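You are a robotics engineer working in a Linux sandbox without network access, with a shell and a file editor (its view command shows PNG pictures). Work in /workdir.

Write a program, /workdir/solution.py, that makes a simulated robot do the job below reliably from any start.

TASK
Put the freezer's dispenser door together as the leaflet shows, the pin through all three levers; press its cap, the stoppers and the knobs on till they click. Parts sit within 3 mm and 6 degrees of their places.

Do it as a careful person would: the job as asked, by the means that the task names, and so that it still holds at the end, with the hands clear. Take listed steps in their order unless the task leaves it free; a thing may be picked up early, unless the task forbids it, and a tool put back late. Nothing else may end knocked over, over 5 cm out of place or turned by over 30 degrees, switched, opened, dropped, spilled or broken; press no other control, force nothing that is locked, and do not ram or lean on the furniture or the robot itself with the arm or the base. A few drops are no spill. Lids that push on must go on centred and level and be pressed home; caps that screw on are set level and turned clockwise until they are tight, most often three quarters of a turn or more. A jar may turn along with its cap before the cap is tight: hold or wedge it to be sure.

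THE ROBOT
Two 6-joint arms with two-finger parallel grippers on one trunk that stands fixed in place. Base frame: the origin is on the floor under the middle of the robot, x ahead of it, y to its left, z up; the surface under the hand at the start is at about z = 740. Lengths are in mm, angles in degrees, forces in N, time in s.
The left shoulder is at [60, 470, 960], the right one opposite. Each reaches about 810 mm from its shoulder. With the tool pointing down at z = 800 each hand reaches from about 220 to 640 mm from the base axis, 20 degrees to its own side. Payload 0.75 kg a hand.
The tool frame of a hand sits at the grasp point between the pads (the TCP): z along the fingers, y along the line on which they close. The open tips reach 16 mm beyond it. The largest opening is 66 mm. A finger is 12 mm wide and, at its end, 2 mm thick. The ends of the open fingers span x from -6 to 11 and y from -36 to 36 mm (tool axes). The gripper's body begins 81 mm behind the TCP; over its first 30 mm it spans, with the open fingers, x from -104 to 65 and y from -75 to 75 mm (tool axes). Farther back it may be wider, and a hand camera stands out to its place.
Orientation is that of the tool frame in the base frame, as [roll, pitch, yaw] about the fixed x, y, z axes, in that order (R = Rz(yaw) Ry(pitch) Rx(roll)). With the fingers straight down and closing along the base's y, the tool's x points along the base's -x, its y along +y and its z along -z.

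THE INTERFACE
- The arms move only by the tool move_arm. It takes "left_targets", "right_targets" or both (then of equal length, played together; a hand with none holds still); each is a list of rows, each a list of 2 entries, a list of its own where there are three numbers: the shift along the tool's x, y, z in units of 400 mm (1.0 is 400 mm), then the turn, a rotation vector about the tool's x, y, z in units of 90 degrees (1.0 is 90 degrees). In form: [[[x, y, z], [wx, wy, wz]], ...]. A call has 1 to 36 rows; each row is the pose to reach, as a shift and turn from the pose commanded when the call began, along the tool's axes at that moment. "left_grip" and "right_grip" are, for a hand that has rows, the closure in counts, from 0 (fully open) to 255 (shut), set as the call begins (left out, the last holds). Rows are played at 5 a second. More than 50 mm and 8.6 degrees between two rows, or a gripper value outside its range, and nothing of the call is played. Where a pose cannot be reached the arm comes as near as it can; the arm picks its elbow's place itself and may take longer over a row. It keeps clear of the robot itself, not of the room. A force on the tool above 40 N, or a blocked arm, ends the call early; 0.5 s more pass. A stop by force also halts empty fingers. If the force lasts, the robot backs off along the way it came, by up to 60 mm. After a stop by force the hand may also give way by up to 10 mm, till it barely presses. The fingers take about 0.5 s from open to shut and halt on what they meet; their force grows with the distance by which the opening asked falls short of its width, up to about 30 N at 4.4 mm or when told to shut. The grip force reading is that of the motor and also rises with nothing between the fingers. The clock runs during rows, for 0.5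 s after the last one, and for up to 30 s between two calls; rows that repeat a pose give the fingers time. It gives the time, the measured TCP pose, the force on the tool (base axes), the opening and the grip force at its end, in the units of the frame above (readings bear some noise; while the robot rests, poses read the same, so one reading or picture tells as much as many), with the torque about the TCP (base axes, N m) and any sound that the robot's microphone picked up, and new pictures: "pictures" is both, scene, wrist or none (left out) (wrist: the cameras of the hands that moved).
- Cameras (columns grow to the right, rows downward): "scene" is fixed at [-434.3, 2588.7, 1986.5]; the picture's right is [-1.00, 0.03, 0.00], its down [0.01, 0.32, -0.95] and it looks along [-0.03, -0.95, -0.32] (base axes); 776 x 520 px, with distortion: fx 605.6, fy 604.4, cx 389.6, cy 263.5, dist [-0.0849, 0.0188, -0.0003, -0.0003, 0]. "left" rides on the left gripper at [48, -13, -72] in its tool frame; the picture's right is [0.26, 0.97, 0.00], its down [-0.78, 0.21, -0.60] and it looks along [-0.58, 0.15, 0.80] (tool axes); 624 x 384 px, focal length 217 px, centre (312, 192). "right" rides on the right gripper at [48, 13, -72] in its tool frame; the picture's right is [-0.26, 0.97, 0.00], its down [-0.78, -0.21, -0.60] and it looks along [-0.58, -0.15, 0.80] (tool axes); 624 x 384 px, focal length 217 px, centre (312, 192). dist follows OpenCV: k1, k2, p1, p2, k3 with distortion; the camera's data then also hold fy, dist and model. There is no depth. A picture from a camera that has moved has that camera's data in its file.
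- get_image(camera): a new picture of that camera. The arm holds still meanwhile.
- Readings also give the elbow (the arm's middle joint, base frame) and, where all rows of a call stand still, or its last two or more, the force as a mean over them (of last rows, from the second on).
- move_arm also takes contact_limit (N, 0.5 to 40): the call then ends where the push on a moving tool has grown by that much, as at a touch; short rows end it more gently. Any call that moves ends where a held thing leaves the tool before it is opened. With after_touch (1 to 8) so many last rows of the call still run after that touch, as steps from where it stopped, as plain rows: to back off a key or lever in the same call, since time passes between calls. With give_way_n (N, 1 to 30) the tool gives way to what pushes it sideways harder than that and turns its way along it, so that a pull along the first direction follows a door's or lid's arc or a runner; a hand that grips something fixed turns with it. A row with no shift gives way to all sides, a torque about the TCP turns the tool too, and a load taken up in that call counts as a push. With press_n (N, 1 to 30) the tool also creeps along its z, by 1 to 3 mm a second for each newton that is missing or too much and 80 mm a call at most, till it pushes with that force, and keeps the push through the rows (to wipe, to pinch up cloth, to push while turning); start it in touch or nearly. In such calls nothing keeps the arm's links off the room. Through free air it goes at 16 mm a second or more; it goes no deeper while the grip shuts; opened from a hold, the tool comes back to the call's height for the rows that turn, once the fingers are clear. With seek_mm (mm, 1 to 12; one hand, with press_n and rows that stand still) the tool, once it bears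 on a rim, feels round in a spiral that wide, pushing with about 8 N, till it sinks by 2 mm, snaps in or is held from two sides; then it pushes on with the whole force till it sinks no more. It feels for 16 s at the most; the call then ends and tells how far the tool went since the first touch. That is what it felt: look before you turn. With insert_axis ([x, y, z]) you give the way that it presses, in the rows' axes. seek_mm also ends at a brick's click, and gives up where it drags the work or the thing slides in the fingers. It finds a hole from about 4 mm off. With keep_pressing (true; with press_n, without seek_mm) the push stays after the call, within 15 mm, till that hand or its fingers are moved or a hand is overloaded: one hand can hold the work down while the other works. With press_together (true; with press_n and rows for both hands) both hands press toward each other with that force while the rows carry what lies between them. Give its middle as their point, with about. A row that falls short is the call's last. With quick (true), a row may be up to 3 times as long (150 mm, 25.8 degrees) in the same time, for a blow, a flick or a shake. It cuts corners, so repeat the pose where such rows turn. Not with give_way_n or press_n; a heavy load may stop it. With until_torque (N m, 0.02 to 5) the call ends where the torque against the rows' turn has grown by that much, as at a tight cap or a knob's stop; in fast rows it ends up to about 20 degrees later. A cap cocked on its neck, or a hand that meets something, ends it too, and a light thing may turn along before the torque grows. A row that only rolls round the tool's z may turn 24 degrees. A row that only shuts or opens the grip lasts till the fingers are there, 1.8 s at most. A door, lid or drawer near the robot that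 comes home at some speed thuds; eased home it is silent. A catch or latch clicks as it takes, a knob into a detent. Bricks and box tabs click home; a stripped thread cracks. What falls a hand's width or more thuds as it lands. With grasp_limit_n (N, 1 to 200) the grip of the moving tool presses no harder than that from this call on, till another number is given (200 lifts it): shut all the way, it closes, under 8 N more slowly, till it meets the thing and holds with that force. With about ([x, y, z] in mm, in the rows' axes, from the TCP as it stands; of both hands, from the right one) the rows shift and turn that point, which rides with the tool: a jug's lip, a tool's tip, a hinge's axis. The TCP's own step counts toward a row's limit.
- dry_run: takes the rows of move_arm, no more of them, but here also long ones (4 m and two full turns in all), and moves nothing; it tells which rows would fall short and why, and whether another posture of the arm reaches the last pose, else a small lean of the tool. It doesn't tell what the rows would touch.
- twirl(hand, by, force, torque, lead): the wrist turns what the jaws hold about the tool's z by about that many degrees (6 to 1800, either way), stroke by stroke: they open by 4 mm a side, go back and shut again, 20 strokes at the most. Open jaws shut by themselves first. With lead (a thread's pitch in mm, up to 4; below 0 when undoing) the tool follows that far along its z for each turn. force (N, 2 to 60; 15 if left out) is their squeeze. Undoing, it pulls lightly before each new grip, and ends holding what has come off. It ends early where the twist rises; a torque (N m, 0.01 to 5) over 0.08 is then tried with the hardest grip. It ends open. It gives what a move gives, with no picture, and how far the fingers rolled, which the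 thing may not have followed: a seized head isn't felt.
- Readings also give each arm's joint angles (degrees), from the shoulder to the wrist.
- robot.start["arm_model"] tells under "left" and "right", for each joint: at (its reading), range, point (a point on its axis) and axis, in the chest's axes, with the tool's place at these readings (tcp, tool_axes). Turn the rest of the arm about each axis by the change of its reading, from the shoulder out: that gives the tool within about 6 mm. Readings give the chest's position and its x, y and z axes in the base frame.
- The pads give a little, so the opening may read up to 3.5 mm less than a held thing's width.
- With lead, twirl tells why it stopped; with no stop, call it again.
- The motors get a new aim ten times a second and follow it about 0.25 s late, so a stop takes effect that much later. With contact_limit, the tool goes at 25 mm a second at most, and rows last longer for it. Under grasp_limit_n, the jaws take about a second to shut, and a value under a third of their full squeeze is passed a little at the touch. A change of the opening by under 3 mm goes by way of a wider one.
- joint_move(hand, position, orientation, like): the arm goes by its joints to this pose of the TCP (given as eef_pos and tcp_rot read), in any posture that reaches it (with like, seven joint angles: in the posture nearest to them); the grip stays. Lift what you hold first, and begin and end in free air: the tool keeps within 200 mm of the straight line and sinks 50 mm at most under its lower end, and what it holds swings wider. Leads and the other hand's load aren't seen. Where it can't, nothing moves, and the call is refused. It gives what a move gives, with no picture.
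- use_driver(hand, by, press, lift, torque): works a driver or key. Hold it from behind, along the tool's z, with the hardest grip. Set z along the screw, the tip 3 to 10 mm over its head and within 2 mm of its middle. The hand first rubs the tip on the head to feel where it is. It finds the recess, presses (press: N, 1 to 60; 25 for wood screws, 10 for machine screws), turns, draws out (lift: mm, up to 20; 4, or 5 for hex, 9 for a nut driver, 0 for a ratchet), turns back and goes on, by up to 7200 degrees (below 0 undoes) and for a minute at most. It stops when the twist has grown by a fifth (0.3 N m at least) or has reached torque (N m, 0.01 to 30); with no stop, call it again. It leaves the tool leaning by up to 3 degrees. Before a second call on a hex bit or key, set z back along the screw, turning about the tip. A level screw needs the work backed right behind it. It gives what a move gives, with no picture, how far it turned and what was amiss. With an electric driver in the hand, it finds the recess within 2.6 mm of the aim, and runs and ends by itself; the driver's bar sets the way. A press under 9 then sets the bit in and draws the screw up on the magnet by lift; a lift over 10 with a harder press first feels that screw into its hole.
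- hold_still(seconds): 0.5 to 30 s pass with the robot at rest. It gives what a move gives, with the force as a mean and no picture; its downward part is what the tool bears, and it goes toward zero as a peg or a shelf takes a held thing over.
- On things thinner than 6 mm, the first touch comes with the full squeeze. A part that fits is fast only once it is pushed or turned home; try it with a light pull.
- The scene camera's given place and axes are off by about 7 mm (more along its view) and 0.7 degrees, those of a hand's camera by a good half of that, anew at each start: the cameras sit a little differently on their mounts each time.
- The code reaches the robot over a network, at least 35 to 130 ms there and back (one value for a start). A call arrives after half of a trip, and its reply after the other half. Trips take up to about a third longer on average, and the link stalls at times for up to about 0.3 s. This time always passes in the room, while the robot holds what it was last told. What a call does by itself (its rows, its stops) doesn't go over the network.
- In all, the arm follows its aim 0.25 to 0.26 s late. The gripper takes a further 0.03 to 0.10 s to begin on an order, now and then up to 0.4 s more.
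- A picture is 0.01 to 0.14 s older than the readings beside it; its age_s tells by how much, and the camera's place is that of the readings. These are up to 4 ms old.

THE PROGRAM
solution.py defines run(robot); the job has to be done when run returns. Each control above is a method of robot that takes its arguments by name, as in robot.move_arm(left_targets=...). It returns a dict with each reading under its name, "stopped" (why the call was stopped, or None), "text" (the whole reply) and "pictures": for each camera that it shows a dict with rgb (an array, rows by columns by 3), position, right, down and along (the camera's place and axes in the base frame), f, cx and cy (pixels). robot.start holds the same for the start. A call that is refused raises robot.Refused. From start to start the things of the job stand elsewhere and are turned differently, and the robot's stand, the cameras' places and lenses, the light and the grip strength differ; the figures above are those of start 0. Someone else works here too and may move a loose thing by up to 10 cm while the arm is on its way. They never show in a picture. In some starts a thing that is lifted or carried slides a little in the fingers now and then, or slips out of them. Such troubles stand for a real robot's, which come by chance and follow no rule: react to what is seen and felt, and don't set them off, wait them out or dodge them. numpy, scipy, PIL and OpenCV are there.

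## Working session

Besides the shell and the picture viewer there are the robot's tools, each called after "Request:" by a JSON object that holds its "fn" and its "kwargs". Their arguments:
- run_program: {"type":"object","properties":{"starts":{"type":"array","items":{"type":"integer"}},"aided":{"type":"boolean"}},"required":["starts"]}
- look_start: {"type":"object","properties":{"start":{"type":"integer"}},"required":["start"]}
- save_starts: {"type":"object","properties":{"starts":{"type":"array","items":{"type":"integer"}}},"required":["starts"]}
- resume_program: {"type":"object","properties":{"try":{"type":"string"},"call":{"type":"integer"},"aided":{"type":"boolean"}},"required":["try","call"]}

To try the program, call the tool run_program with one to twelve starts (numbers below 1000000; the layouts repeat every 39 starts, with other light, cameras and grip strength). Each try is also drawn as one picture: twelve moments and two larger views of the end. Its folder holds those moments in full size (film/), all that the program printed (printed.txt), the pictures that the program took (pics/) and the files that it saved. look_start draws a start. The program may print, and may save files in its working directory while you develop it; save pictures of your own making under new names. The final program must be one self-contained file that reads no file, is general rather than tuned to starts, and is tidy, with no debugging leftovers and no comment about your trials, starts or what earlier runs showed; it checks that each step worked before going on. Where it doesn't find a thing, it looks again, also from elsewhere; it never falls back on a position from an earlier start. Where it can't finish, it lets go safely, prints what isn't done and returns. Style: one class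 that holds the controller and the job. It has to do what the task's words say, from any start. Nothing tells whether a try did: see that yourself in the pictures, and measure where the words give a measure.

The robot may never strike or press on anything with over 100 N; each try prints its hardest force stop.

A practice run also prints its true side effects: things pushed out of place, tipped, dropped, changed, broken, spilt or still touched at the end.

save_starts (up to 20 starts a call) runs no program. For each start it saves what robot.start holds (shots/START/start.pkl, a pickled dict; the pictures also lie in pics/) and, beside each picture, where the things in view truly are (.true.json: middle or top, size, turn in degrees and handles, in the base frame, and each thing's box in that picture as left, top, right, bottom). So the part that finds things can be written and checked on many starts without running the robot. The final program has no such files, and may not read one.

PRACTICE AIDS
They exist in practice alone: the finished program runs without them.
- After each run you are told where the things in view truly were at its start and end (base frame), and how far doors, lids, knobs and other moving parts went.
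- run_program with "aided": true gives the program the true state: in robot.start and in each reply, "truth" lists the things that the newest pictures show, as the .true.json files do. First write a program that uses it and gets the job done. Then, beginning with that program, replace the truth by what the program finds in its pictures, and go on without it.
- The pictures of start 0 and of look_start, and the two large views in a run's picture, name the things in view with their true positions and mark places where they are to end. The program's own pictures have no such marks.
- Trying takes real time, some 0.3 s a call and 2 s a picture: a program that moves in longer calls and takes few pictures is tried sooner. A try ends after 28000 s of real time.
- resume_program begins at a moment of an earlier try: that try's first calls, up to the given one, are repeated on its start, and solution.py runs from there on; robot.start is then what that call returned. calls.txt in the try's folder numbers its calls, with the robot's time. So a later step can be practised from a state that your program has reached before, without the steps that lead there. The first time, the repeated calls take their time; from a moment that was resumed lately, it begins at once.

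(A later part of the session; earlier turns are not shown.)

```bash
cd /workdir && cat src/c_parts.py; cat tails/base.py tails/full.py tails/tumble.py build.py ed.py
```

```text
# ---------------------------------------------------------------- the things

DOOR_TOP = 846.0
BORES = (55, 0, -55)
HINGE = np.array([-34.0, 0, 12])
EARS = ((-78.3, -66.5), (-43.5, -11.5), (11.5, 43.5), (66.5, 78.3))
PAD = np.array([3.4, 0, 8])
WIDE = 66.0
NUMBERS = itertools.count()


def door_shape():
    """The door in its jig; the origin is the middle bore's mouth and the ears are toward -x."""
    door = new_shape()
    add_box(door, (-46, -100, -68), (26, 100, -1.2), [(0, 1), (2, 1)], 1.5, dark=True)
    add_box(door, (25, -121.6, -98.2), (35.1, 121.6, 0), fillet=3, dark=True)
    add_box(door, (-64.3, -149.6, -106), (59.3, 149.6, -100.7), gap=4, weight=0.5)
    door.rods += [(np.array([0, y, -50.0]), 0, 42, 35, 44) for y in (-55, 55)]
    for x, y, radius in [(0, y, 13.35) for y in BORES] + [(7.9, y, 5.35) for y in (84, -84)]:
        add_ring(door, (x, y, -1), 2, radius, (-1, 1), arc=RIM, crease=True, dark=True, weight=2)
        add_ring(door, (x, y, 0), 2, radius + 1, (-0.38, 0.92), arc=0.92, dark=-1, weight=2)
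    for low, high in EARS:
        door.rods.append((HINGE, 1, 11, low, high))
        door.boxes.append((HINGE + (-11.5, low, -18), HINGE + (11.5, high, 0), 1))
        for y, side in ((low, -1), (high, 1)):
            add_edge(door, spaced(HINGE + Y * (low + 1), HINGE + Y * (high - 1), 2.3), Y * side, 0, MANTLE, 11.5)
            add_ring(door, HINGE + Y * (y - side), 1, 10.5, (1, side), (-90, 90), fillet=1, crease=True)
            add_ring(door, HINGE + Y * y, 1, 5.7, (-1, side), crease=True, weight=0.5)
            for x in (-1, 1):
                top = HINGE + (10.5 * x, y - side, 0)
                add_line(door, top - Z * 11, top, (x, side, 0), 2.5, fillet=1, crease=True)
    for side in (-1, 1):
        add_line(door, (-44, 98.5 * side, -1.5), (25, 98.5 * side, -1.5), (0, side, 1), fillet=1.5, dark=True)
        add_box(door, (-54.8, 101 * side, -100.7), (21.6, 109.8 * side, -47.5), [(2, -1)], crease=True)
        add_box(door, (-54.8, 78 * side, -100.7), (-47.1, 101 * side, -47.5), [(2, -1), (1, side)], crease=True)
    return door


def turned_shape(*profile, gap=1.5):
    shape = new_shape()
    add_lathe(shape, profile, gap=gap)
    return shape


def lever_shape():
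    """The origin lies under the hub's axis and the fork points along x."""
    lever = new_shape()
    add_lathe(lever, [(6, 24), (6, 75), (4, 75), (4, 89), (3, 90)], centre=(8, 0, 0))
    add_box(lever, (0, -11, 0), (18, 11, 24), [(0, -1)], 0.5, 2.4, crease=True)
    add_box(lever, (18, -11, 0), (29, 11, 8), [(0, -1), (0, 1)], 0.3, 2, crease=True)
    add_line(lever, (29, -5.6, 8), (29, 5.6, 8), (1, 0, 1), 2, crease=True)
    lever.rods.append((Z * 12, 1, 12, -11, 11))
    for side in (-1, 1):
        add_edge(lever, spaced((0, -11, 12), (0, 11, 12), 2), Y * side, 0, MANTLE, 12)
        add_ring(lever, (0, 10.5 * side, 12), 1, 11.5, (1, side), (180, 360), fillet=0.5, crease=True)
        add_ring(lever, (0, 11 * side, 12), 1, 6, (-1, side), crease=True)
        add_box(lever, (29, 5.6 * side, 0), (40, 11 * side, 8), [(0, -1), (0, 1)], 0.3, 1.5, crease=True)
        for z, up in ((8, 1), (0, -1)):
            add_line(lever, (40, 5.6 * side, z), (44, 7.5 * side, z), (0.4, -side, up), 1.4, crease=True)
            add_line(lever, (40, 11 * side, z), (44, 9 * side, z), (0.4, side, up), 1.4, crease=True)
    return lever


def block_shape(*corners):
    shape = new_shape()
    for low, high in zip(corners[::2], corners[1::2]):
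        add_box(shape, low, high)
    return shape


def finger_shape(opening):
    """The edges of both fingers' blades, in the tool's frame."""
    shape = new_shape()
    for side in (-1, 1):
        far, near, heel, far_root, near_root, heel_root = (np.array([
            (-1.5, 0, 16), (8.3, 0, 16), (8.3, 1.7, 16), (-20.8, 5.3, -38), (17.5, 2.4, -28.2), (15.5, 17.3, -19.4)])
            + Y * opening / 2) * (1, side, 1)
        inner, back, front, outer = -Y * side, unit((-1, 0, 0.3)), unit((1, 0, 0.21)), unit((0, side, 0.44))
        for a, b, one, other in ((far, far_root, inner, back), (near, near_root, inner, front), (far, near, inner, Z),
                                 (heel, heel_root, front, outer), (near, heel, front, Z)):
            add_line(shape, a, b, one + other, 1.4, arc=unit(one + other) @ one, dark=True)
    return shape


def finger_hulls(mount, opening):
    """Corner points whose convex hulls enclose the fingers, in the camera's frame."""
    blade = [(-1.8, 0, 16), (-1.8, 2, 16), (8.4, 0, 16), (8.4, 2, 16),
             (-22, 5.5, -43), (-22, 28.5, -43), (20.6, 3, -43), (20.6, 28.5, -43)]
    root = [(x, y, z) for y in (3, 29) for x, z in ((-22, -43), (-30, -56), (-30, -68), (18, -64), (26, -61),
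                                                    (29.3, -53), (26, -45), (18, -42))]
    return [apply(inv(mount), (hull + Y * opening / 2) * (1, side, 1)) for side in (-1, 1) for hull in (blade, root)]


def hand_cloud(mount, opening, gap):
    """Points all over the gripper, its camera and the wrist, about gap apart."""
    points = [cloud(GRIPPER, gap), apply(mount, cloud(block_shape((-9, -10.5, -16), (9, 10.5, 1)), 0.7 * gap))]
    tip = np.array([(-3, 0, 16), (-3, 2, 16), (8.4, 2, 16), (8.4, 0, 16)])
    knuckle = np.array([(-33, 7, -53), (-33, 29, -53), (23, 29, -53), (23, 3, -53)])
    finger = [tip + share * (knuckle - tip) for share in np.linspace(0, 1, 130 // gap)]
    finger += [[(28, y, -47), (18, y, -68), (-26, y, -68)] for y in np.linspace(3, 29, 40 // gap)]
    return np.vstack(points + [(np.vstack(finger) + Y * opening / 2) * (1, side, 1) for side in (-1, 1)])


def cloud(shape, gap=10):
    """Points all over the shape's solids."""
    points = []
    for low, high, _ in shape.boxes:
        grid = np.array(list(itertools.product(*(np.linspace(a, b, int((b - a) / gap) + 2) for a, b in zip(low, high)))))
        points += list(grid[((grid == low) | (grid == high)).any(1)])
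    for centre, axis, radius, h0, h1 in shape.rods:
        points += [centre + EYE[axis] * h + radius * (EYE[axis - 2] * np.cos(a) + EYE[axis - 1] * np.sin(a))
                   for h in np.linspace(h0, h1, int((h1 - h0) / gap) + 2) for a in np.arange(8) * np.pi / 4]
    return np.array(points)


def new_thing(shape, T, kind=None, colour=None):
    """Something on the table; seat is its place on the door once it is there."""
    points = cloud(shape, 50)
    return Record(number=next(NUMBERS), shape=shape, pose=T, kind=kind, colour=colour, seat=None,
                  middle=(points.min(0) + points.max(0)) / 2, half=np.ptp(points, axis=0) / 2)


def room(points, allowance, things, floor=TABLE):
    """The least distance, with each point's allowance, of the points from the floor and the things; 25 at most."""
    allowance = np.broadcast_to(allowance, len(points))
    least = min(25, (points[:, 2] + allowance).min() - floor)
    low, high = points.min(0), points.max(0)
    for thing in things:
        middle = apply(thing.pose, thing.middle)
        if norm(middle - middle.clip(low, high)) - norm(thing.half) + allowance.min() < least:
            local = apply(inv(thing.pose), points)
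            near = (np.abs(local - thing.middle) - thing.half).max(1) + allowance < least
            if near.any():
                least = min(least, (clearance(thing.shape, local[near]) + allowance[near]).min())
    return least


def layer(shape, inner, outer):
    """Some points spread between two distances from the shape's surface; below 0 is inside."""
    corners = cloud(shape, 50)
    points = np.random.default_rng(0).uniform(corners.min(0) - outer, corners.max(0) + outer, (6000, 3))
    distances = clearance(shape, points)
    return points[(distances > inner) & (distances < outer)][:70]


def resting(shape, *turns):
    """The poses, over the origin, in which a shape rests on a level top when it is turned in one of these ways."""
    points = cloud(shape)
    middle = (points.min(0) + points.max(0)) / 2
    return [pose(-apply(T, middle) * (1, 1, 0) - Z * (apply(T, points)[:, 2].min() + 0.36)) @ T for T in map(spin, turns)]


def all_round(rests, turns, gap):
    """The resting poses with every heading that makes a difference."""
    return np.array([spin(Z * yaw) @ T for T in rests for yaw in range(0, 1 if turns > 1 and abs(T[2, 2]) > 0.9 else 360, gap)])


def gripping(tilt, depth):
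    """The tool's pose for gripping an upright line at the origin, so far from the fingertips."""
    return spin(Y * (180 - tilt)) @ pose((-PAD[0], 0, depth - 16))


def new_kind(shape, rests, width, grips, travel, force, foot=None, way=-Z, axis=0, best_tilt=10, short=0, hands=HANDS,
             clicks=False):
    """A kind of part; rests lists the turns in which it stands or lies. It is gripped where it is width thick, on an
    upright line at x = axis; a grip is a height and a depth. If it can stand on its head, it is then gripped as high as
    the foot. One of these hands pushes it by travel along way, after it first meets its place, with this force at the
    most, and lets go of it so much short of its seat. The nose goes first, the crown last."""
    headings, points = np.array([spin(Z * angle) for angle in range(0, 360, 8)]), cloud(shape)
    choices = [(*grip, tilt, ((tilt - best_tilt) / 22)**2 + 4 * k**0.5) for k, grip in enumerate(grips) for tilt in TILTS]
    choices += [(foot, 8, tilt, 6 + ((tilt - 135) / 8)**2) for tilt in range(120, 171, 10) if foot]
    choices = [(pose((axis, 0, height)) @ heading @ gripping(tilt, depth), cost)
               for height, depth, tilt, cost in choices for heading in (headings if axis else headings[:1])]
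    grasps, costs = zip(*(choice for choice in choices if clearance(PALM, apply(inv(choice[0]), points)).min() > 0))
    nose, crown = (points[np.isclose(points @ way, end(points @ way))].mean(0) for end in (np.max, np.min))
    return Record(shape=shape, cloud=points, width=width, travel=travel, force=force, way=way, short=short, hands=hands,
                  clicks=clicks, costs=np.array([costs] * 2), grasps=np.array(grasps),
                  rests=resting(shape, *rests, *[180 * Y] * bool(foot)), turns=headings[:1] if axis else headings,
                  nose=nose, crown=pose(crown) @ swing(Z, -way))


def sweeping(part, shift):
    """The poses from which a lever, just over the table, can push a part along the shift with its fork or a flank.
    A stopper slips into the fork, and topples unless it is pushed at its very foot, so the lever leans less there."""
    frame = pose((*apply(part.pose, part.middle)[:2], TABLE + 1.5), Z * bearing(shift))
    rear = apply(inv(frame) @ part.pose, part.kind.cloud)[:, 0].min()
    flanks = [spin(Z * yaw) @ pose(-X * 28) for yaw in (78, 90, 102, -78, -90, -102)]
    lean = spin(Y * (4 if part.kind is STOPPER else 15))
    blades = [T for flank in flanks for T in (flank, flank @ pose(X * 14), lean @ flank, inv(lean) @ flank)]
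    blades += [np.eye(4), lean] * (part.kind is not STOPPER)
    bases = [apply(T, LEVER.cloud[LEVER.cloud[:, 2] < 25]) for T in blades]
    return [frame @ pose((rear - 10 - base[:, 0].max(), 0, -base[:, 2].min())) @ T for T, base in zip(blades, bases)]


def tightness(gap):
    return (max(0, 12 - gap) / 3)**2 if gap > 1 else np.inf


TILTS = (*range(0, 81, 10), 95, 110, -55, -75, -95)
DOOR = door_shape()
GRIPPER = block_shape((-24, -75, -108), (21, 75, -79), (21, -20, -112), (32, 20, -78),
                      (-106, -23, -140), (-25, 23, -94), (-33, -36, -225), (33, 36, -108))
PALM = block_shape((-33, -75, -225), (62, 75, -45))
WHOLE_HAND = block_shape(*PALM.boxes[0][:2], (-106, -23, -140), (-33, 23, -94), (-20, -30, -45), (20, 30, 10))
CORNERS = np.array([(3, 0, 12), (60, 0, -68), (0, -75, -79), (0, 75, -79), (-106, 0, -94), (0, 0, -225)])
TRUNK = new_thing(block_shape((-100, -600, 700), (178, 600, 872)), np.eye(4))
PRESSES = np.array([spin(Z * turn) @ spin(Y * (180 - tilt)) @ pose((-8 if tilt else -PAD[0], 0, -16))
                    for turn in range(0, 360, 15) for tilt in range(0, 61, 12)])
LEAFLET = block_shape((0, -210, 0), (30, 210, 297))
LEAFLET_FOOT = block_shape((0, -210, 0), (195, 210, 2))
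HOLDER = block_shape((-17.5, -42.6, 0), (17.5, 42.6, 25), (-11, -65, 0), (11, 65, 4))
CRADLE = block_shape((-16, -59.5, 0), (16, 59.5, 3), (-12, -84, 0), (12, 84, 2.5),
                     (-10, -54, 0), (10, -46, 26), (-10, 46, 0), (10, 54, 26))
VALVE = new_kind(turned_shape((11.5, 0), (13, 1.5), (13, 61), (5, 61), (5, 74), (12, 74), (12, 87.3), (11.3, 88), gap=2.5),
                 [0 * Y, 90 * Y], 24, [(82, 8)], 62, 12, foot=8)
STOPPER = new_kind(turned_shape((3.7, 0), (5, 1.3), (5, 30), (9, 30), (9, 46.8), (7.8, 48)),
                   [0 * Y, 82 * Y], 18, [(42, 8), (44.5, 4)], 30, 28, foot=35, clicks=True)
LEVER = new_kind(lever_shape(), [0 * Y, 90 * X, -90 * X, -101 * Y, 111 * Y], 12, [(42, 8), (64, 8), (84, 6)], 56, 6,
                 way=X, axis=8, short=1.8)
PIN = new_kind(turned_shape((1.5, 0), (4, 6), (4, 172), (10, 172), (10, 195), (9, 196), gap=3),
               [88 * Y], 8, [(125, 10), (125, 4)], 104, 20, best_tilt=70, short=68, hands=("right",))
CAP = new_kind(turned_shape((9.3, 0), (10, 0.7), (10, 23.2), (9.2, 24)),
               [0 * Y, 90 * Y], 20, [(15, 8), (20, 4)], 15, 24, foot=9, hands=("left",), clicks=True)
KNOB = new_kind(turned_shape((10.5, 0), (11.3, 1), (11.3, 15), (12.5, 30), (11.5, 38.6), (6.6, 42)),
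                [0 * Y, 87.6 * Y], 25, [(30, 8), (33, 4)], 15, 28, foot=12, clicks=True)
CRADLED = pose((-109, 0, 22), 90 * Y)                   # the pin on its cradle


def leaflet_steps():
    """The leaflet's steps, each with its part's place on the door and, if it sits on another part, that one's step."""
    def new_step(name, kind, colour, seat, base=None):
        return Record(name=name, kind=kind, colour=colour, seat=seat, base=base, part=None, clicked=False, done=False)

    places = list(zip(("left", "middle", "right"), BORES))
    valves = [new_step(where + " valve", VALVE, "white" if y else "blue", pose((0, y, -62))) for where, y in places]
    stoppers = [new_step(side + " stopper", STOPPER, "red", pose((8, 84 * SIDE[side], -30))) for side in HANDS]
    levers = [new_step(where + " lever", LEVER, "steel", pose((HINGE[0], y, 0))) for where, y in places]
    pin = new_step("pin", PIN, "steel", pose(HINGE + Y * 93.5, X * 90))
    cap = new_step("cap", CAP, "green", pose(HINGE + Y * 78.5, X * -90), pin)
    knobs = [new_step(colour + " knob", KNOB, colour, lever.seat @ pose((8, 0, 75)), lever)
             for colour, lever in zip(("cream", "pink", "brown"), levers)]
    return valves + stoppers + levers + [pin, cap] + knobs


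import pickle, time, traceback, sys
np.set_printoptions(suppress=True, linewidth=200, precision=1)
KINDS = {'draw valve': VALVE, 'twist valve': VALVE, 'prime stopper': STOPPER, 'draw lever': LEVER, 'lever knob': KNOB, 'pin cap': CAP, 'pivot pin': PIN}
NAMES={id(LEAFLET_FOOT):'foot',id(HOLDER):'holder',id(CRADLE):'cradle',id(LEAFLET):'leaflet',id(DOOR):'door',id(VALVE.shape):'valve',id(STOPPER.shape):'stopper',id(LEVER.shape):'lever',id(PIN.shape):'pin',id(CAP.shape):'cap',id(KNOB.shape):'knob'}
class Spy:
    def __init__(s, robot): s.r = robot; s.start = robot.start; s.Refused = robot.Refused; s.n = 0; s.truth = [robot.start.get('truth')]; s.log = []; s.t = 0; s.texts = []
    def __getattr__(s, name):
        def call(**k):
            r = getattr(s.r, name)(**k); s.n += 1; s.t = r.get('time', s.t)
            if r.get('truth') and r.get('pictures'): s.truth.append(r['truth'])
            if r.get('pictures'): s.rgb = list(r['pictures'].values())[0]['rgb']
            for l in r.get('text', '').split('\n'):
                if name != 'get_image' and l.strip() and not l.startswith(('left_', 'right_', 'time', 'chest')): s.texts.append('[%d] TEXT %s' % (s.n, l[:200]))
            s.log.append((s.n, name, {a: b for a, b in r.items() if a not in ('pictures', 'truth', 'text')}))
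            return r
        return call
class Dev(DoorAssembly):
    def __init__(s, robot):
        s.pics = []; s.moves = []; s.notes = []; s.cpu = time.process_time(); super().__init__(Spy(robot))
    def new_arm(s, hand):
        return super().new_arm(hand) if s.robot.start['time'] == 0 else Record(hand=hand)
    def note(s, *a):
        t = ' '.join(str(round(float(x), 2)) if isinstance(x, (float, np.floating)) else str(x) for x in a); s.notes.append('[%d] ' % s.robot.n + t)
    def look(s, arm):
        v = super().look(arm); v.n = s.robot.n
        s.pics.append(dict(n=v.n, hand=arm.hand, q=arm.q, opening=arm.opening, mount=arm.mount, camera=v.camera, f=v.f, cx=v.centre[0] + .5, cy=v.centre[1] + .5, rgb=s.robot.rgb, truth=s.robot.truth[-1])); return v
    def drive(s, arm, postures, force=np.zeros(3), **k):
        q0, sag = arm.q, arm.lag.copy(); r = super().drive(arm, postures, force, **k)
        s.moves.append(dict(n=s.robot.n, hand=arm.hand, q0=q0, path=np.array(postures), aim=inverse(arm.hand, arm.aim), q=arm.q, sag=sag, force=force, held=arm.held is not None, done=r)); return r
    def sight_door(s, view):
        r = super().sight_door(view); s.note('door', view.arm.hand, r, *((s.sightings[-1].error, s.sightings[-1].misfit) if r else ())); return r
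    def fitted(s, views, thing, guess, fit):
        s.note('fit', thing.colour, fit.score, fit.seen, fit.surprise, offset(inv(guess) @ fit.pose))
        for view in views: [p for p in s.pics if p['n'] == view.n][0].setdefault('fits', []).append((thing.shape, inv(view.camera) @ fit.pose))
    def find_things(s):
        super().find_things(); s.note('FOUND', *['%s(%.0f,%.0f%s)' % (NAMES.get(id(t.shape), 'block')[:4], *t.pose[:2, 3], 'U' if t.pose[2, 2] < -.9 else 'L' * bool(t.kind and t.kind is not PIN and t.pose[2, 2] < .9)) for t in s.things if t.seat is None])
    def look_over_table(s):
        super().look_over_table(); checkpoint(s, 'map')
    def hover(s, plan):
        G = plan.part.pose @ plan.grasp; s.note('PLAN', plan.part.colour, plan.arm.hand, plan.cost, plan.part.pose[:2, 3], 'tilt', between(G[:3, 2], -Z), 'lean', np.degrees(np.arcsin(G[2, 1])), 'head', bearing(-G[:3, 0] + G[:3, 2]), 'gap', s.gap(plan.arm, G, plan.opening, plan.part), plan.away); return super().hover(plan)
    def set_down(s, arm, place):
        s.note('RELAY', place[:3, 3], 'up %.1f' % place[2, 2]); return super().set_down(arm, place)
    def assemble(s, task):
        r = super().assemble(task)
        if r: checkpoint(s, 'step%d' % [t.name for t in s.steps].index(task.name))
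        return r
    def recover(s):
        s.note('RECOVER'); return super().recover()
    def save(s):
        open('notes.txt', 'w').write('\n'.join(s.notes) + '\n'); open('texts.txt', 'w').write('\n'.join(s.robot.texts) + '\n')
        pickle.dump(dict(pics=s.pics, moves=s.moves, errors=s.errors, door=s.door and s.door.pose, truth=s.robot.truth, log=s.robot.log), open('log.pkl', 'wb'))
        print('calls', s.robot.n, 'pics', len(s.pics), 'cpu %.0f' % (time.process_time() - s.cpu))
def run(robot):
    job = Dev(robot)
    try: main(job)
    except Exception: print(traceback.format_exc()[-900:])
    finally: job.save()
def latest(j, name):
    return [[t for t in T if t['name'] == name] for T in j.robot.truth if any(t['name'] == name for t in T)][-1]
BINDER = block_shape((0, -39, 0), (285, 39, 318))
def true_fixtures(j):
    c = latest(j, 'dispenser door')[0]['centre']
    j.door_guess = pose((c[0] + 1, c[1], DOOR_TOP)); j.door = new_thing(DOOR, j.door_guess); j.things.append(j.door)
    j.things.append(new_thing(BINDER, pose((c[0] + 301 - 142, c[1] - 580, TABLE))))
def true_leaflet(j):
    t = latest(j, 'leaflet')[0]; j.things.append(new_thing(LEAFLET, pose((*t['centre'][:2], TABLE), Z * (t['yaw'] + 90)) @ pose(-96 * X, Y * 27)))
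def true_parts(j, first=True):
    seen = {}
    for T in j.robot.truth:
        for t in T: seen[t['name'], round(t['centre'][0] / 8), round(t['centre'][1] / 8)] = t
    c = latest(j, 'dispenser door')[0]['centre']; knobs = [t.colour for t in j.steps if t.kind is KNOB and not t.part] * 2; out = []
    for t in seen.values():
        k = KINDS.get(t['name'])
        if k is None or t['centre'][2] > 800 or t['centre'][2] < 700 or any(norm(np.array(t['centre']) - o) < 10 for o in out): continue
        if t.get('tilt', 0) > 20 and k is not PIN: raise KeyError('LYING %s' % t)
        out.append(t['centre']); T = pose((*t['centre'][:2], TABLE))
        if k is LEVER: T = T @ spin(Z * (t['yaw'] + 90)) @ pose(-16 * X)
        if k is PIN: T = pose(np.array(t['centre']) + Y * 98, X * 90)
        col = knobs.pop(0) if k is KNOB else {'draw valve': 'white', 'twist valve': 'blue', 'prime stopper': 'red', 'pin cap': 'green'}.get(t['name'], 'steel')
        j.things.append(new_thing(k.shape, T, k, col))
    if first: j.things += [new_thing(HOLDER, pose((c[0] + 26, c[1] - 260, TABLE))), new_thing(CRADLE, pose((c[0] - 124, c[1] - 237, TABLE)))]
def checkpoint(j, name):
    d = {k: v for k, v in j.__dict__.items() if k not in ('robot', 'pics', 'moves', 'notes', 'views', 'reply', 'dbg', 'mishaps', 'cpu')}
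    class P(pickle.Pickler):
        def persistent_id(s, o):
            for n in ('VALVE', 'STOPPER', 'LEVER', 'PIN', 'CAP', 'KNOB', 'DOOR'):
                if o is globals()[n]: return n
    P(open('cp_%s_%d.pkl' % (name, j.robot.n), 'wb')).dump(d)
def restore(j, f):
    class U(pickle.Unpickler):
        def persistent_load(s, n): return globals()[n]
    j.__dict__.update(U(open(f, 'rb')).load()); j.views = []; j.robot.start and j.take_reading(j.robot.start)
    for k in range(9999): next(NUMBERS)
def verdict(j):
    D = np.array(latest(j, 'dispenser door')[0]['centre']) + (1, 0, 37); out = []
    for task in j.steps:
        want = apply(task.seat, new_thing(task.kind.shape, None).middle) + D; got = None
        for T in j.robot.truth[-14:]:
            for t in T or ():
                if KINDS.get(t['name']) is task.kind and norm(t['centre'] - want) < 25: got = t
        out.append('?' if got is None else '%.0f' % norm(got['centre'] - want) + ('/%d' % got['tilt'] if got.get('tilt') and task.name not in ('pin', 'cap') else '') + ('!' if task.kind.clicks and not task.clicked else ''))
    print('off:', *out)
def main(j):
    j.work()
    if j.robot.truth[0]: verdict(j)
def tumble(j, part, up):
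    kind = part.kind; foot = kind.grasps[:, 2, 2] > .45
    slant = np.where(abs(kind.grasps[:, 2, 2] + .5) < .05, 0, np.inf) + np.zeros((2, 1))
    arm = j.pick(lambda: j.plan_fetch([part], slant))
    costs = np.where(foot, 0, np.inf) + np.zeros((2, 1)) if up < 0 else kind.costs + np.zeros((2, 1))
    j.set_down(arm, j.plan_set_down(arm, costs, (0,)))
    if up < 0:
        arm = j.pick(lambda: j.plan_fetch([part], costs)); j.set_down(arm, j.plan_set_down(arm, costs, (-1,)))
    j.note('TUMBLED', part.colour, part.pose[:3, 3], part.pose[:3, 2])
    if kind in (CAP, KNOB) if False else kind is CAP or kind is KNOB:
        for turn in (-50, 0, 50):
            if j.face(arm, apply(part.pose, part.middle), 130, turn, 45): j.look(arm)
def main(j):
    j.prepare(); odd = int(round(j.door.pose[1, 3] / 50)) % 2
    for k, kind in enumerate((CAP, KNOB, STOPPER, VALVE, LEVER)):
        try: tumble(j, [t for t in j.things if t.kind is kind and not j.cramped(t)][0], 0 if (k + odd) % 2 or kind is LEVER else -1)
        except Exception as m: print('tumble', k, repr(m)[:80]); j.recover(); j.clear_hands()
    j.recover()
    for l in j.notes:
        if 'TUMBLED' in l: print(l[:170])
    print([l for l in j.notes if 'FOUND' in l][-1])
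import sys,glob
s=''.join(open(f).read() for f in sorted(glob.glob('/workdir/src/[a-y]_*.py')))
s+=''.join(open(f).read() for f in (['/workdir/tails/base.py','/workdir/tails/'+sys.argv[1]+'.py'] if len(sys.argv)>1 else ['/workdir/src/z_run.py']))
compile(s,'solution.py','exec'); open('/workdir/solution.py','w').write(s); print(s.count('\n'),'lines')
def sub(f,a,b):
    f='/workdir/'+(f if '/' in f or f.endswith('.py') else __import__('glob').glob('/workdir/src/'+f+'_*.py')[0][9:]); s=open(f).read(); assert s.count(a)==1,(f,a[:60],s.count(a)); open(f,'w').write(s.replace(a,b))
def cut(f, a, b, new=''):
    import glob
    p=glob.glob('/workdir/src/'+f+'_*.py')[0]; s=open(p).read(); i=s.index(a); k=s.index(b,i) if b else len(s); open(p,'w').write(s[:i]+new+s[k:])
```

```bash
cd /workdir && cat src/f_find.py; sed -n 1,167p src/a_geo.py
```

```text
    # ------------------------------------------------------------ finding things

    def survey(self, stations):
        """Pictures of the table; a station is a distance from the shoulder, a turn inward and a tilt."""
        for arm in self.arms:
            self.park(self.other(arm))
            self.set_opening(arm, WIDE)
            for reach, turn, tilt in stations:
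                heading = -SIDE[arm.hand] * turn
                for rise in (30, 70, 110):
                    T = leaning(shoulder(arm.hand) + apply(spin(Z * heading), (reach, 0, rise)), heading, tilt)
                    if self.strain(arm, T) < np.inf and self.gap(arm, T, WIDE) >= 25 and self.travel(arm, T):
                        self.views.append(self.look(arm))
                        break

    def develop(self):
        """Brings the views' camera poses up to date and names their colours."""
        for arm in self.arms:
            arm.slack = np.eye(4)
            views = [view for view in self.views if view.arm is arm]
            for view in views:
                view.camera = self.tool(arm, view.q) @ arm.mount
            label_views(views)

    def find_door(self):
        """Finds the black door with bare table round it, and calibrates both arms roughly on it."""
        self.develop()
        black, bare = votes(self.views, GRID + Z * 70) @ liking("black"), votes(self.views, GRID)[..., 0]
        cells, yaws = 2 * np.argwhere(black[::2, ::2] > 0.4), [spin(Z * yaw) for yaw in range(-45, 46, 5)]
        around = patch((-100, -160), (-76, 160), (72, -160), (96, 160), (-76, -186), (72, -162), (-76, 162), (72, 186))
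        scores = pattern(black, cells, yaws, patch((-44, -96), (32, 96))) + pattern(bare, cells, yaws, around)
        if scores.max(initial=0) < 1:
            return False
        yaw, cell = np.unravel_index(scores.argmax(), scores.shape)
        self.door_guess = on_table(cells[cell], pose(Z * (DOOR_TOP - TABLE)) @ yaws[yaw])
        self.door, self.sightings = new_thing(DOOR, self.door_guess), []
        self.things, self.errors, self.covariance = [self.door], np.zeros(len(DOUBT)), np.diag(DOUBT**2)
        for view in sorted(self.views, key=lambda view: -visible(view, DOOR, self.door.pose).weight.sum()):
            self.sight_door(view)
        return len(self.sightings) >= 2

    def find_leaflet(self, shares):
        """Finds the leaflet by its long white lower edge with bare table before it."""
        bare, white = shares[..., 0], shares @ liking("white")
        cells, yaws = np.argwhere((white > 0.3) & grown(bare > 0.5, 8)), [spin(Z * yaw) for yaw in range(-45, 46)]
        before = patch((-22, -210), (-6, 210), (-6, -238), (18, -214), (-6, 214), (18, 238))
        scores = pattern(white, cells, yaws, patch((2, -204), (18, 204))) + pattern(bare, cells, yaws, before)
        self.note('leaflet', scores.max(initial=0))
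        if scores.max(initial=0) > 1.1:
            yaw, cell = np.unravel_index(scores.argmax(), scores.shape)
            foot = on_table(cells[cell], yaws[yaw])
            self.things += [new_thing(LEAFLET, foot @ spin(Y * 27)), new_thing(LEAFLET_FOOT, foot)]

    def find_furniture(self):
        """Finds the table's top, its free spots, the leaflet and other large things, which count as tall; gives
        the cells that smaller things stand on."""
        self.develop()
        self.things = [thing for thing in self.things if thing is self.door or thing.seat is not None]
        shares = votes(self.views, GRID, self.things)
        top = shrunk(covered([block_over(blobs(shrunk(shares[..., 0] > 0.5, 8))[0], 99)], 0), 4)
        self.find_leaflet(shares * top[..., None])
        shares = votes(self.views, GRID, self.things)
        taken = top & (shares[..., 1:].sum(2) > 3 * shares[..., 0] + 0.1) & ~covered(self.things, 8)
        self.things += [block_over(cells, 330) for cells in blobs(grown(shrunk(taken, 32), 32))]
        self.spots = GRID[::6, ::6][(shrunk(top, 64) & shrunk(shares[..., 0] > 0.3, 16))[::6, ::6]] - Z * CELL
        self.dbg = shares[..., 0], taken, top
        return taken & ~covered(self.things, 8)

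    def find_things(self):
        """Lists the things on the table anew: the known shapes one by one, where colours and edges show them, and
        a plain block for anything else."""
        taken = self.find_furniture()
        near = grown(taken, 12)
        points = GRID[near][:, None] + np.outer(range(23), Z * CELL)
        shares = votes(self.views, points, self.things)
        wanted = [(shape, [np.eye(4)], None, "white") for shape in (HOLDER, CRADLE)]
        wanted += [(task.kind.shape, task.kind.rests, task.kind, task.colour) for task in self.steps if not task.part]
        wanted.sort(key=lambda entry: entry[2] is LEVER)
        volume, found = np.zeros((*taken.shape, 23), np.float32), set()
        for least, (k, (shape, rests, kind, colour)) in itertools.product((FOUND, FOUND - 0.1), enumerate(wanted)):
            if k in found:
                continue
            T = self.cradled_pin() if kind is PIN else None
            if T is None:
                volume[near] = shares @ liking(colour)
                cells = np.argwhere(grown(taken, 4) & ~covered(self.things, 4 if least == FOUND else 16))
                poses = all_round(rests, len(kind.turns) if kind else 1, 10)
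                inside, around = (pattern(volume, cells, poses, layer(shape, *span)) for span in ((-99, -1.2), (5, 9)))
                T = self.best_match(shape, poses, cells, inside - around / 2 - 0.08 * (poses[:, 2, 2:3] < 0.9), least)
            if T is not None:
                found.add(k)
                thing = new_thing(shape, T, kind, colour)
                thing.pose = righted(self.views, thing, self.things)
                self.things.append(thing)
                inside = clearance(shape, apply(inv(T), points.reshape(-1, 3))) < 2
                shares[inside.reshape(points.shape[:2])] = np.eye(len(TINTS))[0]
        volume[near] = shares[..., 0] < 0.25
        for rest in blobs(grown(shrunk(taken & ~covered(self.things, 12), 8), 8)):
            self.things.append(block_over(rest, CELL * (2 + volume[tuple(rest.T)].cumprod(1).sum(1).max())))
        self.dbg += (taken & ~covered(self.things, 10),)

    def match(self, shape, guess, spread):
        """How well the shape's edges show near the guess, in the views that have the most of it, and its pose there."""
        views = sorted(self.views, key=lambda view: -visible(view, shape, guess, self.things).weight.sum()
                       / norm((view.camera - guess)[:3, 3]))[:5]
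        fit = locate(views, shape, guess, spread, self.things, 1)
        alone = [refine([view], shape, fit.pose, fit.pose, np.diag([1, 1, 1, 25, 25, 25]), self.things, (1.2, 0.9, 0.7, 0.7))
                 for view in views]
        score = sum(one.score * (one.seen + 5) for one in alone) / (fit.seen + 5) - 0.002 * fit.surprise
        self.note('   cand', NAMES[id(shape)], fit.pose[:3, 3], fit.pose[2, 2], fit.score - 0.002 * fit.surprise, score, fit.seen, fit.surprise)
        return score, fit.pose

    def cradled_pin(self):
        """The pin's pose if it lies on the cradle."""
        matches = [self.match(PIN.shape, thing.pose @ spin(Z * yaw) @ CRADLED, (1.5, 1.5, 6, 0.7, 0.7, 0.01))
                   for thing in self.things if thing.shape is CRADLE for yaw in (90, -90)]
        return max([(FOUND - 0.04, None)] + matches, key=lambda match: match[0])[1]

    def best_match(self, shape, poses, cells, scores, least):
        """Of the poses with the best scores, the one whose edges show best; None if none of them shows."""
        best, floor = (least, None), max(0.2, scores.max(initial=0) - 0.35)
        for _ in range(30):
            if scores.max(initial=0) <= floor:
                break
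            k, cell = np.unravel_index(scores.argmax(), scores.shape)
            guess, distances = on_table(cells[cell], poses[k]), norm(cells - cells[cell]) * CELL
            match = self.match(shape, guess, spread_about(inv(poses[k]), (4, 4, 0.7, 0.3, 0.3, 10)))
            best = max(best, (match[0] - 0.05 * (guess[2, 2] < -0.9), match[1]), key=lambda match: match[0])
            alike = np.einsum("nij,ij->n", poses[:, :3, :3], poses[k, :3, :3]) > 2.8
            scores[np.ix_(alike, distances < 20)] = -1
            if match[0] > FOUND + 0.1:
                scores[:, distances > (-1 if guess[2, 2] > 0.9 else 30)] = -1
        self.note(' BEST', NAMES[id(shape)], best[0])
        return best[1]

    def look_over_table(self):
        """Finds the loose things anew; where one is missing, it looks from more places."""
        if not self.views:
            self.survey(SURVEY)
        self.find_things()
        if sum(bool(thing.kind) for thing in self.things) < len(self.steps):
            self.survey(SECOND_SURVEY)
            self.find_things()
        self.views = []

    def study_door(self, arm):
        """Calibrates the arm on the door, seen in several postures."""
        self.park(self.other(arm))
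        seen = 0
        for turn, tilt in ((0, 25), (45, 40), (-45, 40), (0, 56), (30, 8), (-30, 16), (60, 56), (-60, 56)):
            if self.face(arm, apply(self.door.pose, (-15, 0, -10)), 190, turn, tilt):
                self.views.append(self.look(arm))
                seen += self.sight_door(self.views[-1])
            if seen == 5:
                break
        return seen >= 3
import itertools
from contextlib import contextmanager
from types import SimpleNamespace as Record

import cv2
import numpy as np
from scipy.spatial import ConvexHull
from scipy.spatial.transform import Rotation

# Lengths are in mm, angles in degrees, poses are 4 x 4 matrices.
HANDS = ("left", "right")
SIDE = {"left": 1, "right": -1}
TABLE = 740.0
EYE = X, Y, Z = np.eye(3)


# ---------------------------------------------------------------- poses

def norm(v):
    return np.linalg.norm(v, axis=-1)


def unit(v):
    return np.asarray(v, float) / (norm(v)[..., None] + 1e-12)


def ranked(values):
    """The indices of an array's values, from the smallest up."""
    return zip(*np.unravel_index(np.argsort(values, axis=None), values.shape))


def pose(place=(0, 0, 0), turn=(0, 0, 0)):
    """The pose with this place and this rotation vector."""
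    T = np.eye(4)
    T[:3, :3] = cv2.Rodrigues(np.radians(np.asarray(turn, float)))[0]
    T[:3, 3] = place
    return T


def spin(turn):
    return pose(turn=turn)


def step(six):
    return pose(six[:3], six[3:])


def offset(T):
    """The six numbers that step() turns into this pose."""
    return np.r_[T[:3, 3], Rotation.from_matrix(T[:3, :3]).as_rotvec(degrees=True)]


def inv(T):
    back = np.eye(4)
    back[:3, :3] = T[:3, :3].T
    back[:3, 3] = -T[:3, 3] @ T[:3, :3]
    return back


def apply(T, points):
    return np.asarray(points, float) @ T[:3, :3].T + T[:3, 3]


def between(a, b):
    """The angle between two directions."""
    return np.degrees(np.arccos(np.clip(unit(a) @ unit(b), -1, 1)))


def swing(a, b):
    """The smallest rotation that takes direction a to direction b."""
    return spin(unit(np.cross(a, b)) * between(a, b))


def bearing(v):
    return np.degrees(np.arctan2(v[1], v[0]))


def leaning(place, heading, tilt):
    """A tool that points down, leaning toward the heading, with its camera underneath."""
    return pose(place, Z * heading) @ spin(Y * (180 - tilt))


def spread_about(T, deviations):
    """The covariance of a step() of a thing that is so uncertain in the frame T, which is given in its own."""
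    R = T[:3, :3]
    root = np.block([[R, np.radians(np.cross(T[:3, 3], R.T).T)], [np.zeros((3, 3)), R]]) * deviations
    return root @ root.T


def read_pose(reply, hand):
    T = pose(reply[hand + "_eef_pos"])
    T[:3, :3] = Rotation.from_euler("xyz", reply[hand + "_tcp_rot"], degrees=True).as_matrix()
    return T


def camera_pose(picture):
    axes = np.transpose([picture["right"], picture["down"], picture["along"]])
    return pose(picture["position"], Rotation.from_matrix(axes).as_rotvec(degrees=True))


# ---------------------------------------------------------------- the arm

UPPER_ARM, FOREARM, HAND = (59.55, 0, 300.0), 300.0, 199.7
LOWEST_AIM = 69.85                                      # of the shoulder, which sags a little farther
JOINT_RANGE = np.array([(-170, 170), (-95, 71), (17, 165), (-165, 165), (6, 121), (-168, 168)], float)


def shoulder(hand):
    return np.array([60.0, 470.0 * SIDE[hand], 960.0])


def joint_frames(hand, q):
    """The frames of the six joints and, last, of the tool."""
    links = (shoulder(hand), (0, 0, 0), UPPER_ARM, Z * FOREARM, (0, 0, 0), (0, 0, 0))
    frames = [np.eye(4)]
    for link, axis, angle in zip(links, (Z, Y, Y, Z, Y, Z), q):
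        frames.append(frames[-1] @ pose(link, axis * angle))
    return frames[1:] + [frames[-1] @ pose(Z * HAND)]


def forward(hand, q):
    return joint_frames(hand, q)[-1]


def jacobian(hand, q):
    """Shift (mm) and turn (radians) of the tool for a radian of each joint, in base axes."""
    *joints, tool = joint_frames(hand, q)
    axes = np.array([T[:3, k] for T, k in zip(joints, (2, 1, 1, 2, 1, 2))])
    return np.vstack([np.cross(axes, [tool[:3, 3] - T[:3, 3] for T in joints]).T, axes.T])


def inverse(hand, T):
    """Joint angles for a tool pose, or for many; out of reach they are those of the stretched arm."""
    wrist = T[..., :3, 3] - T[..., :3, 2] * HAND - shoulder(hand)
    upper, crank, span = norm(UPPER_ARM), np.arctan2(UPPER_ARM[0], UPPER_ARM[2]), norm(wrist)
    bend, lift = np.arccos(np.clip([(span**2 - upper**2 - FOREARM**2) / (2 * upper * FOREARM),
                                    (span**2 + upper**2 - FOREARM**2) / (2 * upper * span)], -1, 1))
    waist, slope = np.arctan2(wrist[..., 1], wrist[..., 0]), np.arccos(wrist[..., 2] / span) - lift
    forearm = Rotation.from_euler("ZY", np.stack([waist, slope + bend], -1).reshape(-1, 2))
    M = forearm.inv().as_matrix().reshape(*span.shape, 3, 3) @ T[..., :3, :3]
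    return np.degrees(np.stack([waist, slope - crank, bend + crank, np.arctan2(M[..., 1, 2], M[..., 0, 2]),
                                np.arccos(M[..., 2, 2].clip(-1, 1)), np.arctan2(M[..., 2, 1], -M[..., 2, 0])], -1))


def joint_margin(q):
    return np.minimum(q - JOINT_RANGE[:, 0], JOINT_RANGE[:, 1] - q).min(-1)


def raised(q, angle):
    """The posture with the shoulder lifted by the angle and the hand pitched back by as much."""
    lifted = q + np.array([0, -1, 0, 0, np.cos(np.radians(q[3])), 0]) * angle
    return lifted.clip(np.minimum(JOINT_RANGE[:, 0], q), np.maximum(JOINT_RANGE[:, 1], q))


def joint_line(hand, a, b, pace):
    """Postures from a (left out) to b, with the tool's steps about pace mm long at the most."""
    turn = np.abs(b - a)
    length = norm(forward(hand, b)[:3, 3] - forward(hand, a)[:3, 3]) + 1.5 * turn[3:].sum()
    count = int(np.ceil(max(length / pace, turn.max() * 5 / pace)))
    return [a + (b - a) * (k + 1) / count for k in range(count)]


def lag_terms(q, ways):
    """A joint rests off its aim by a weighted sum of these: sag, and friction against its way; both grow with the reach."""
    upper, fore = np.radians([q[1], q[1] + q[2]])
    reach = (3 * (UPPER_ARM[0] * np.cos(upper) + UPPER_ARM[2] * np.sin(upper)) + 2 * FOREARM * np.sin(fore)) / 1000
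    return np.column_stack([np.ones(6), np.full(6, reach), -ways, -ways * reach])
```

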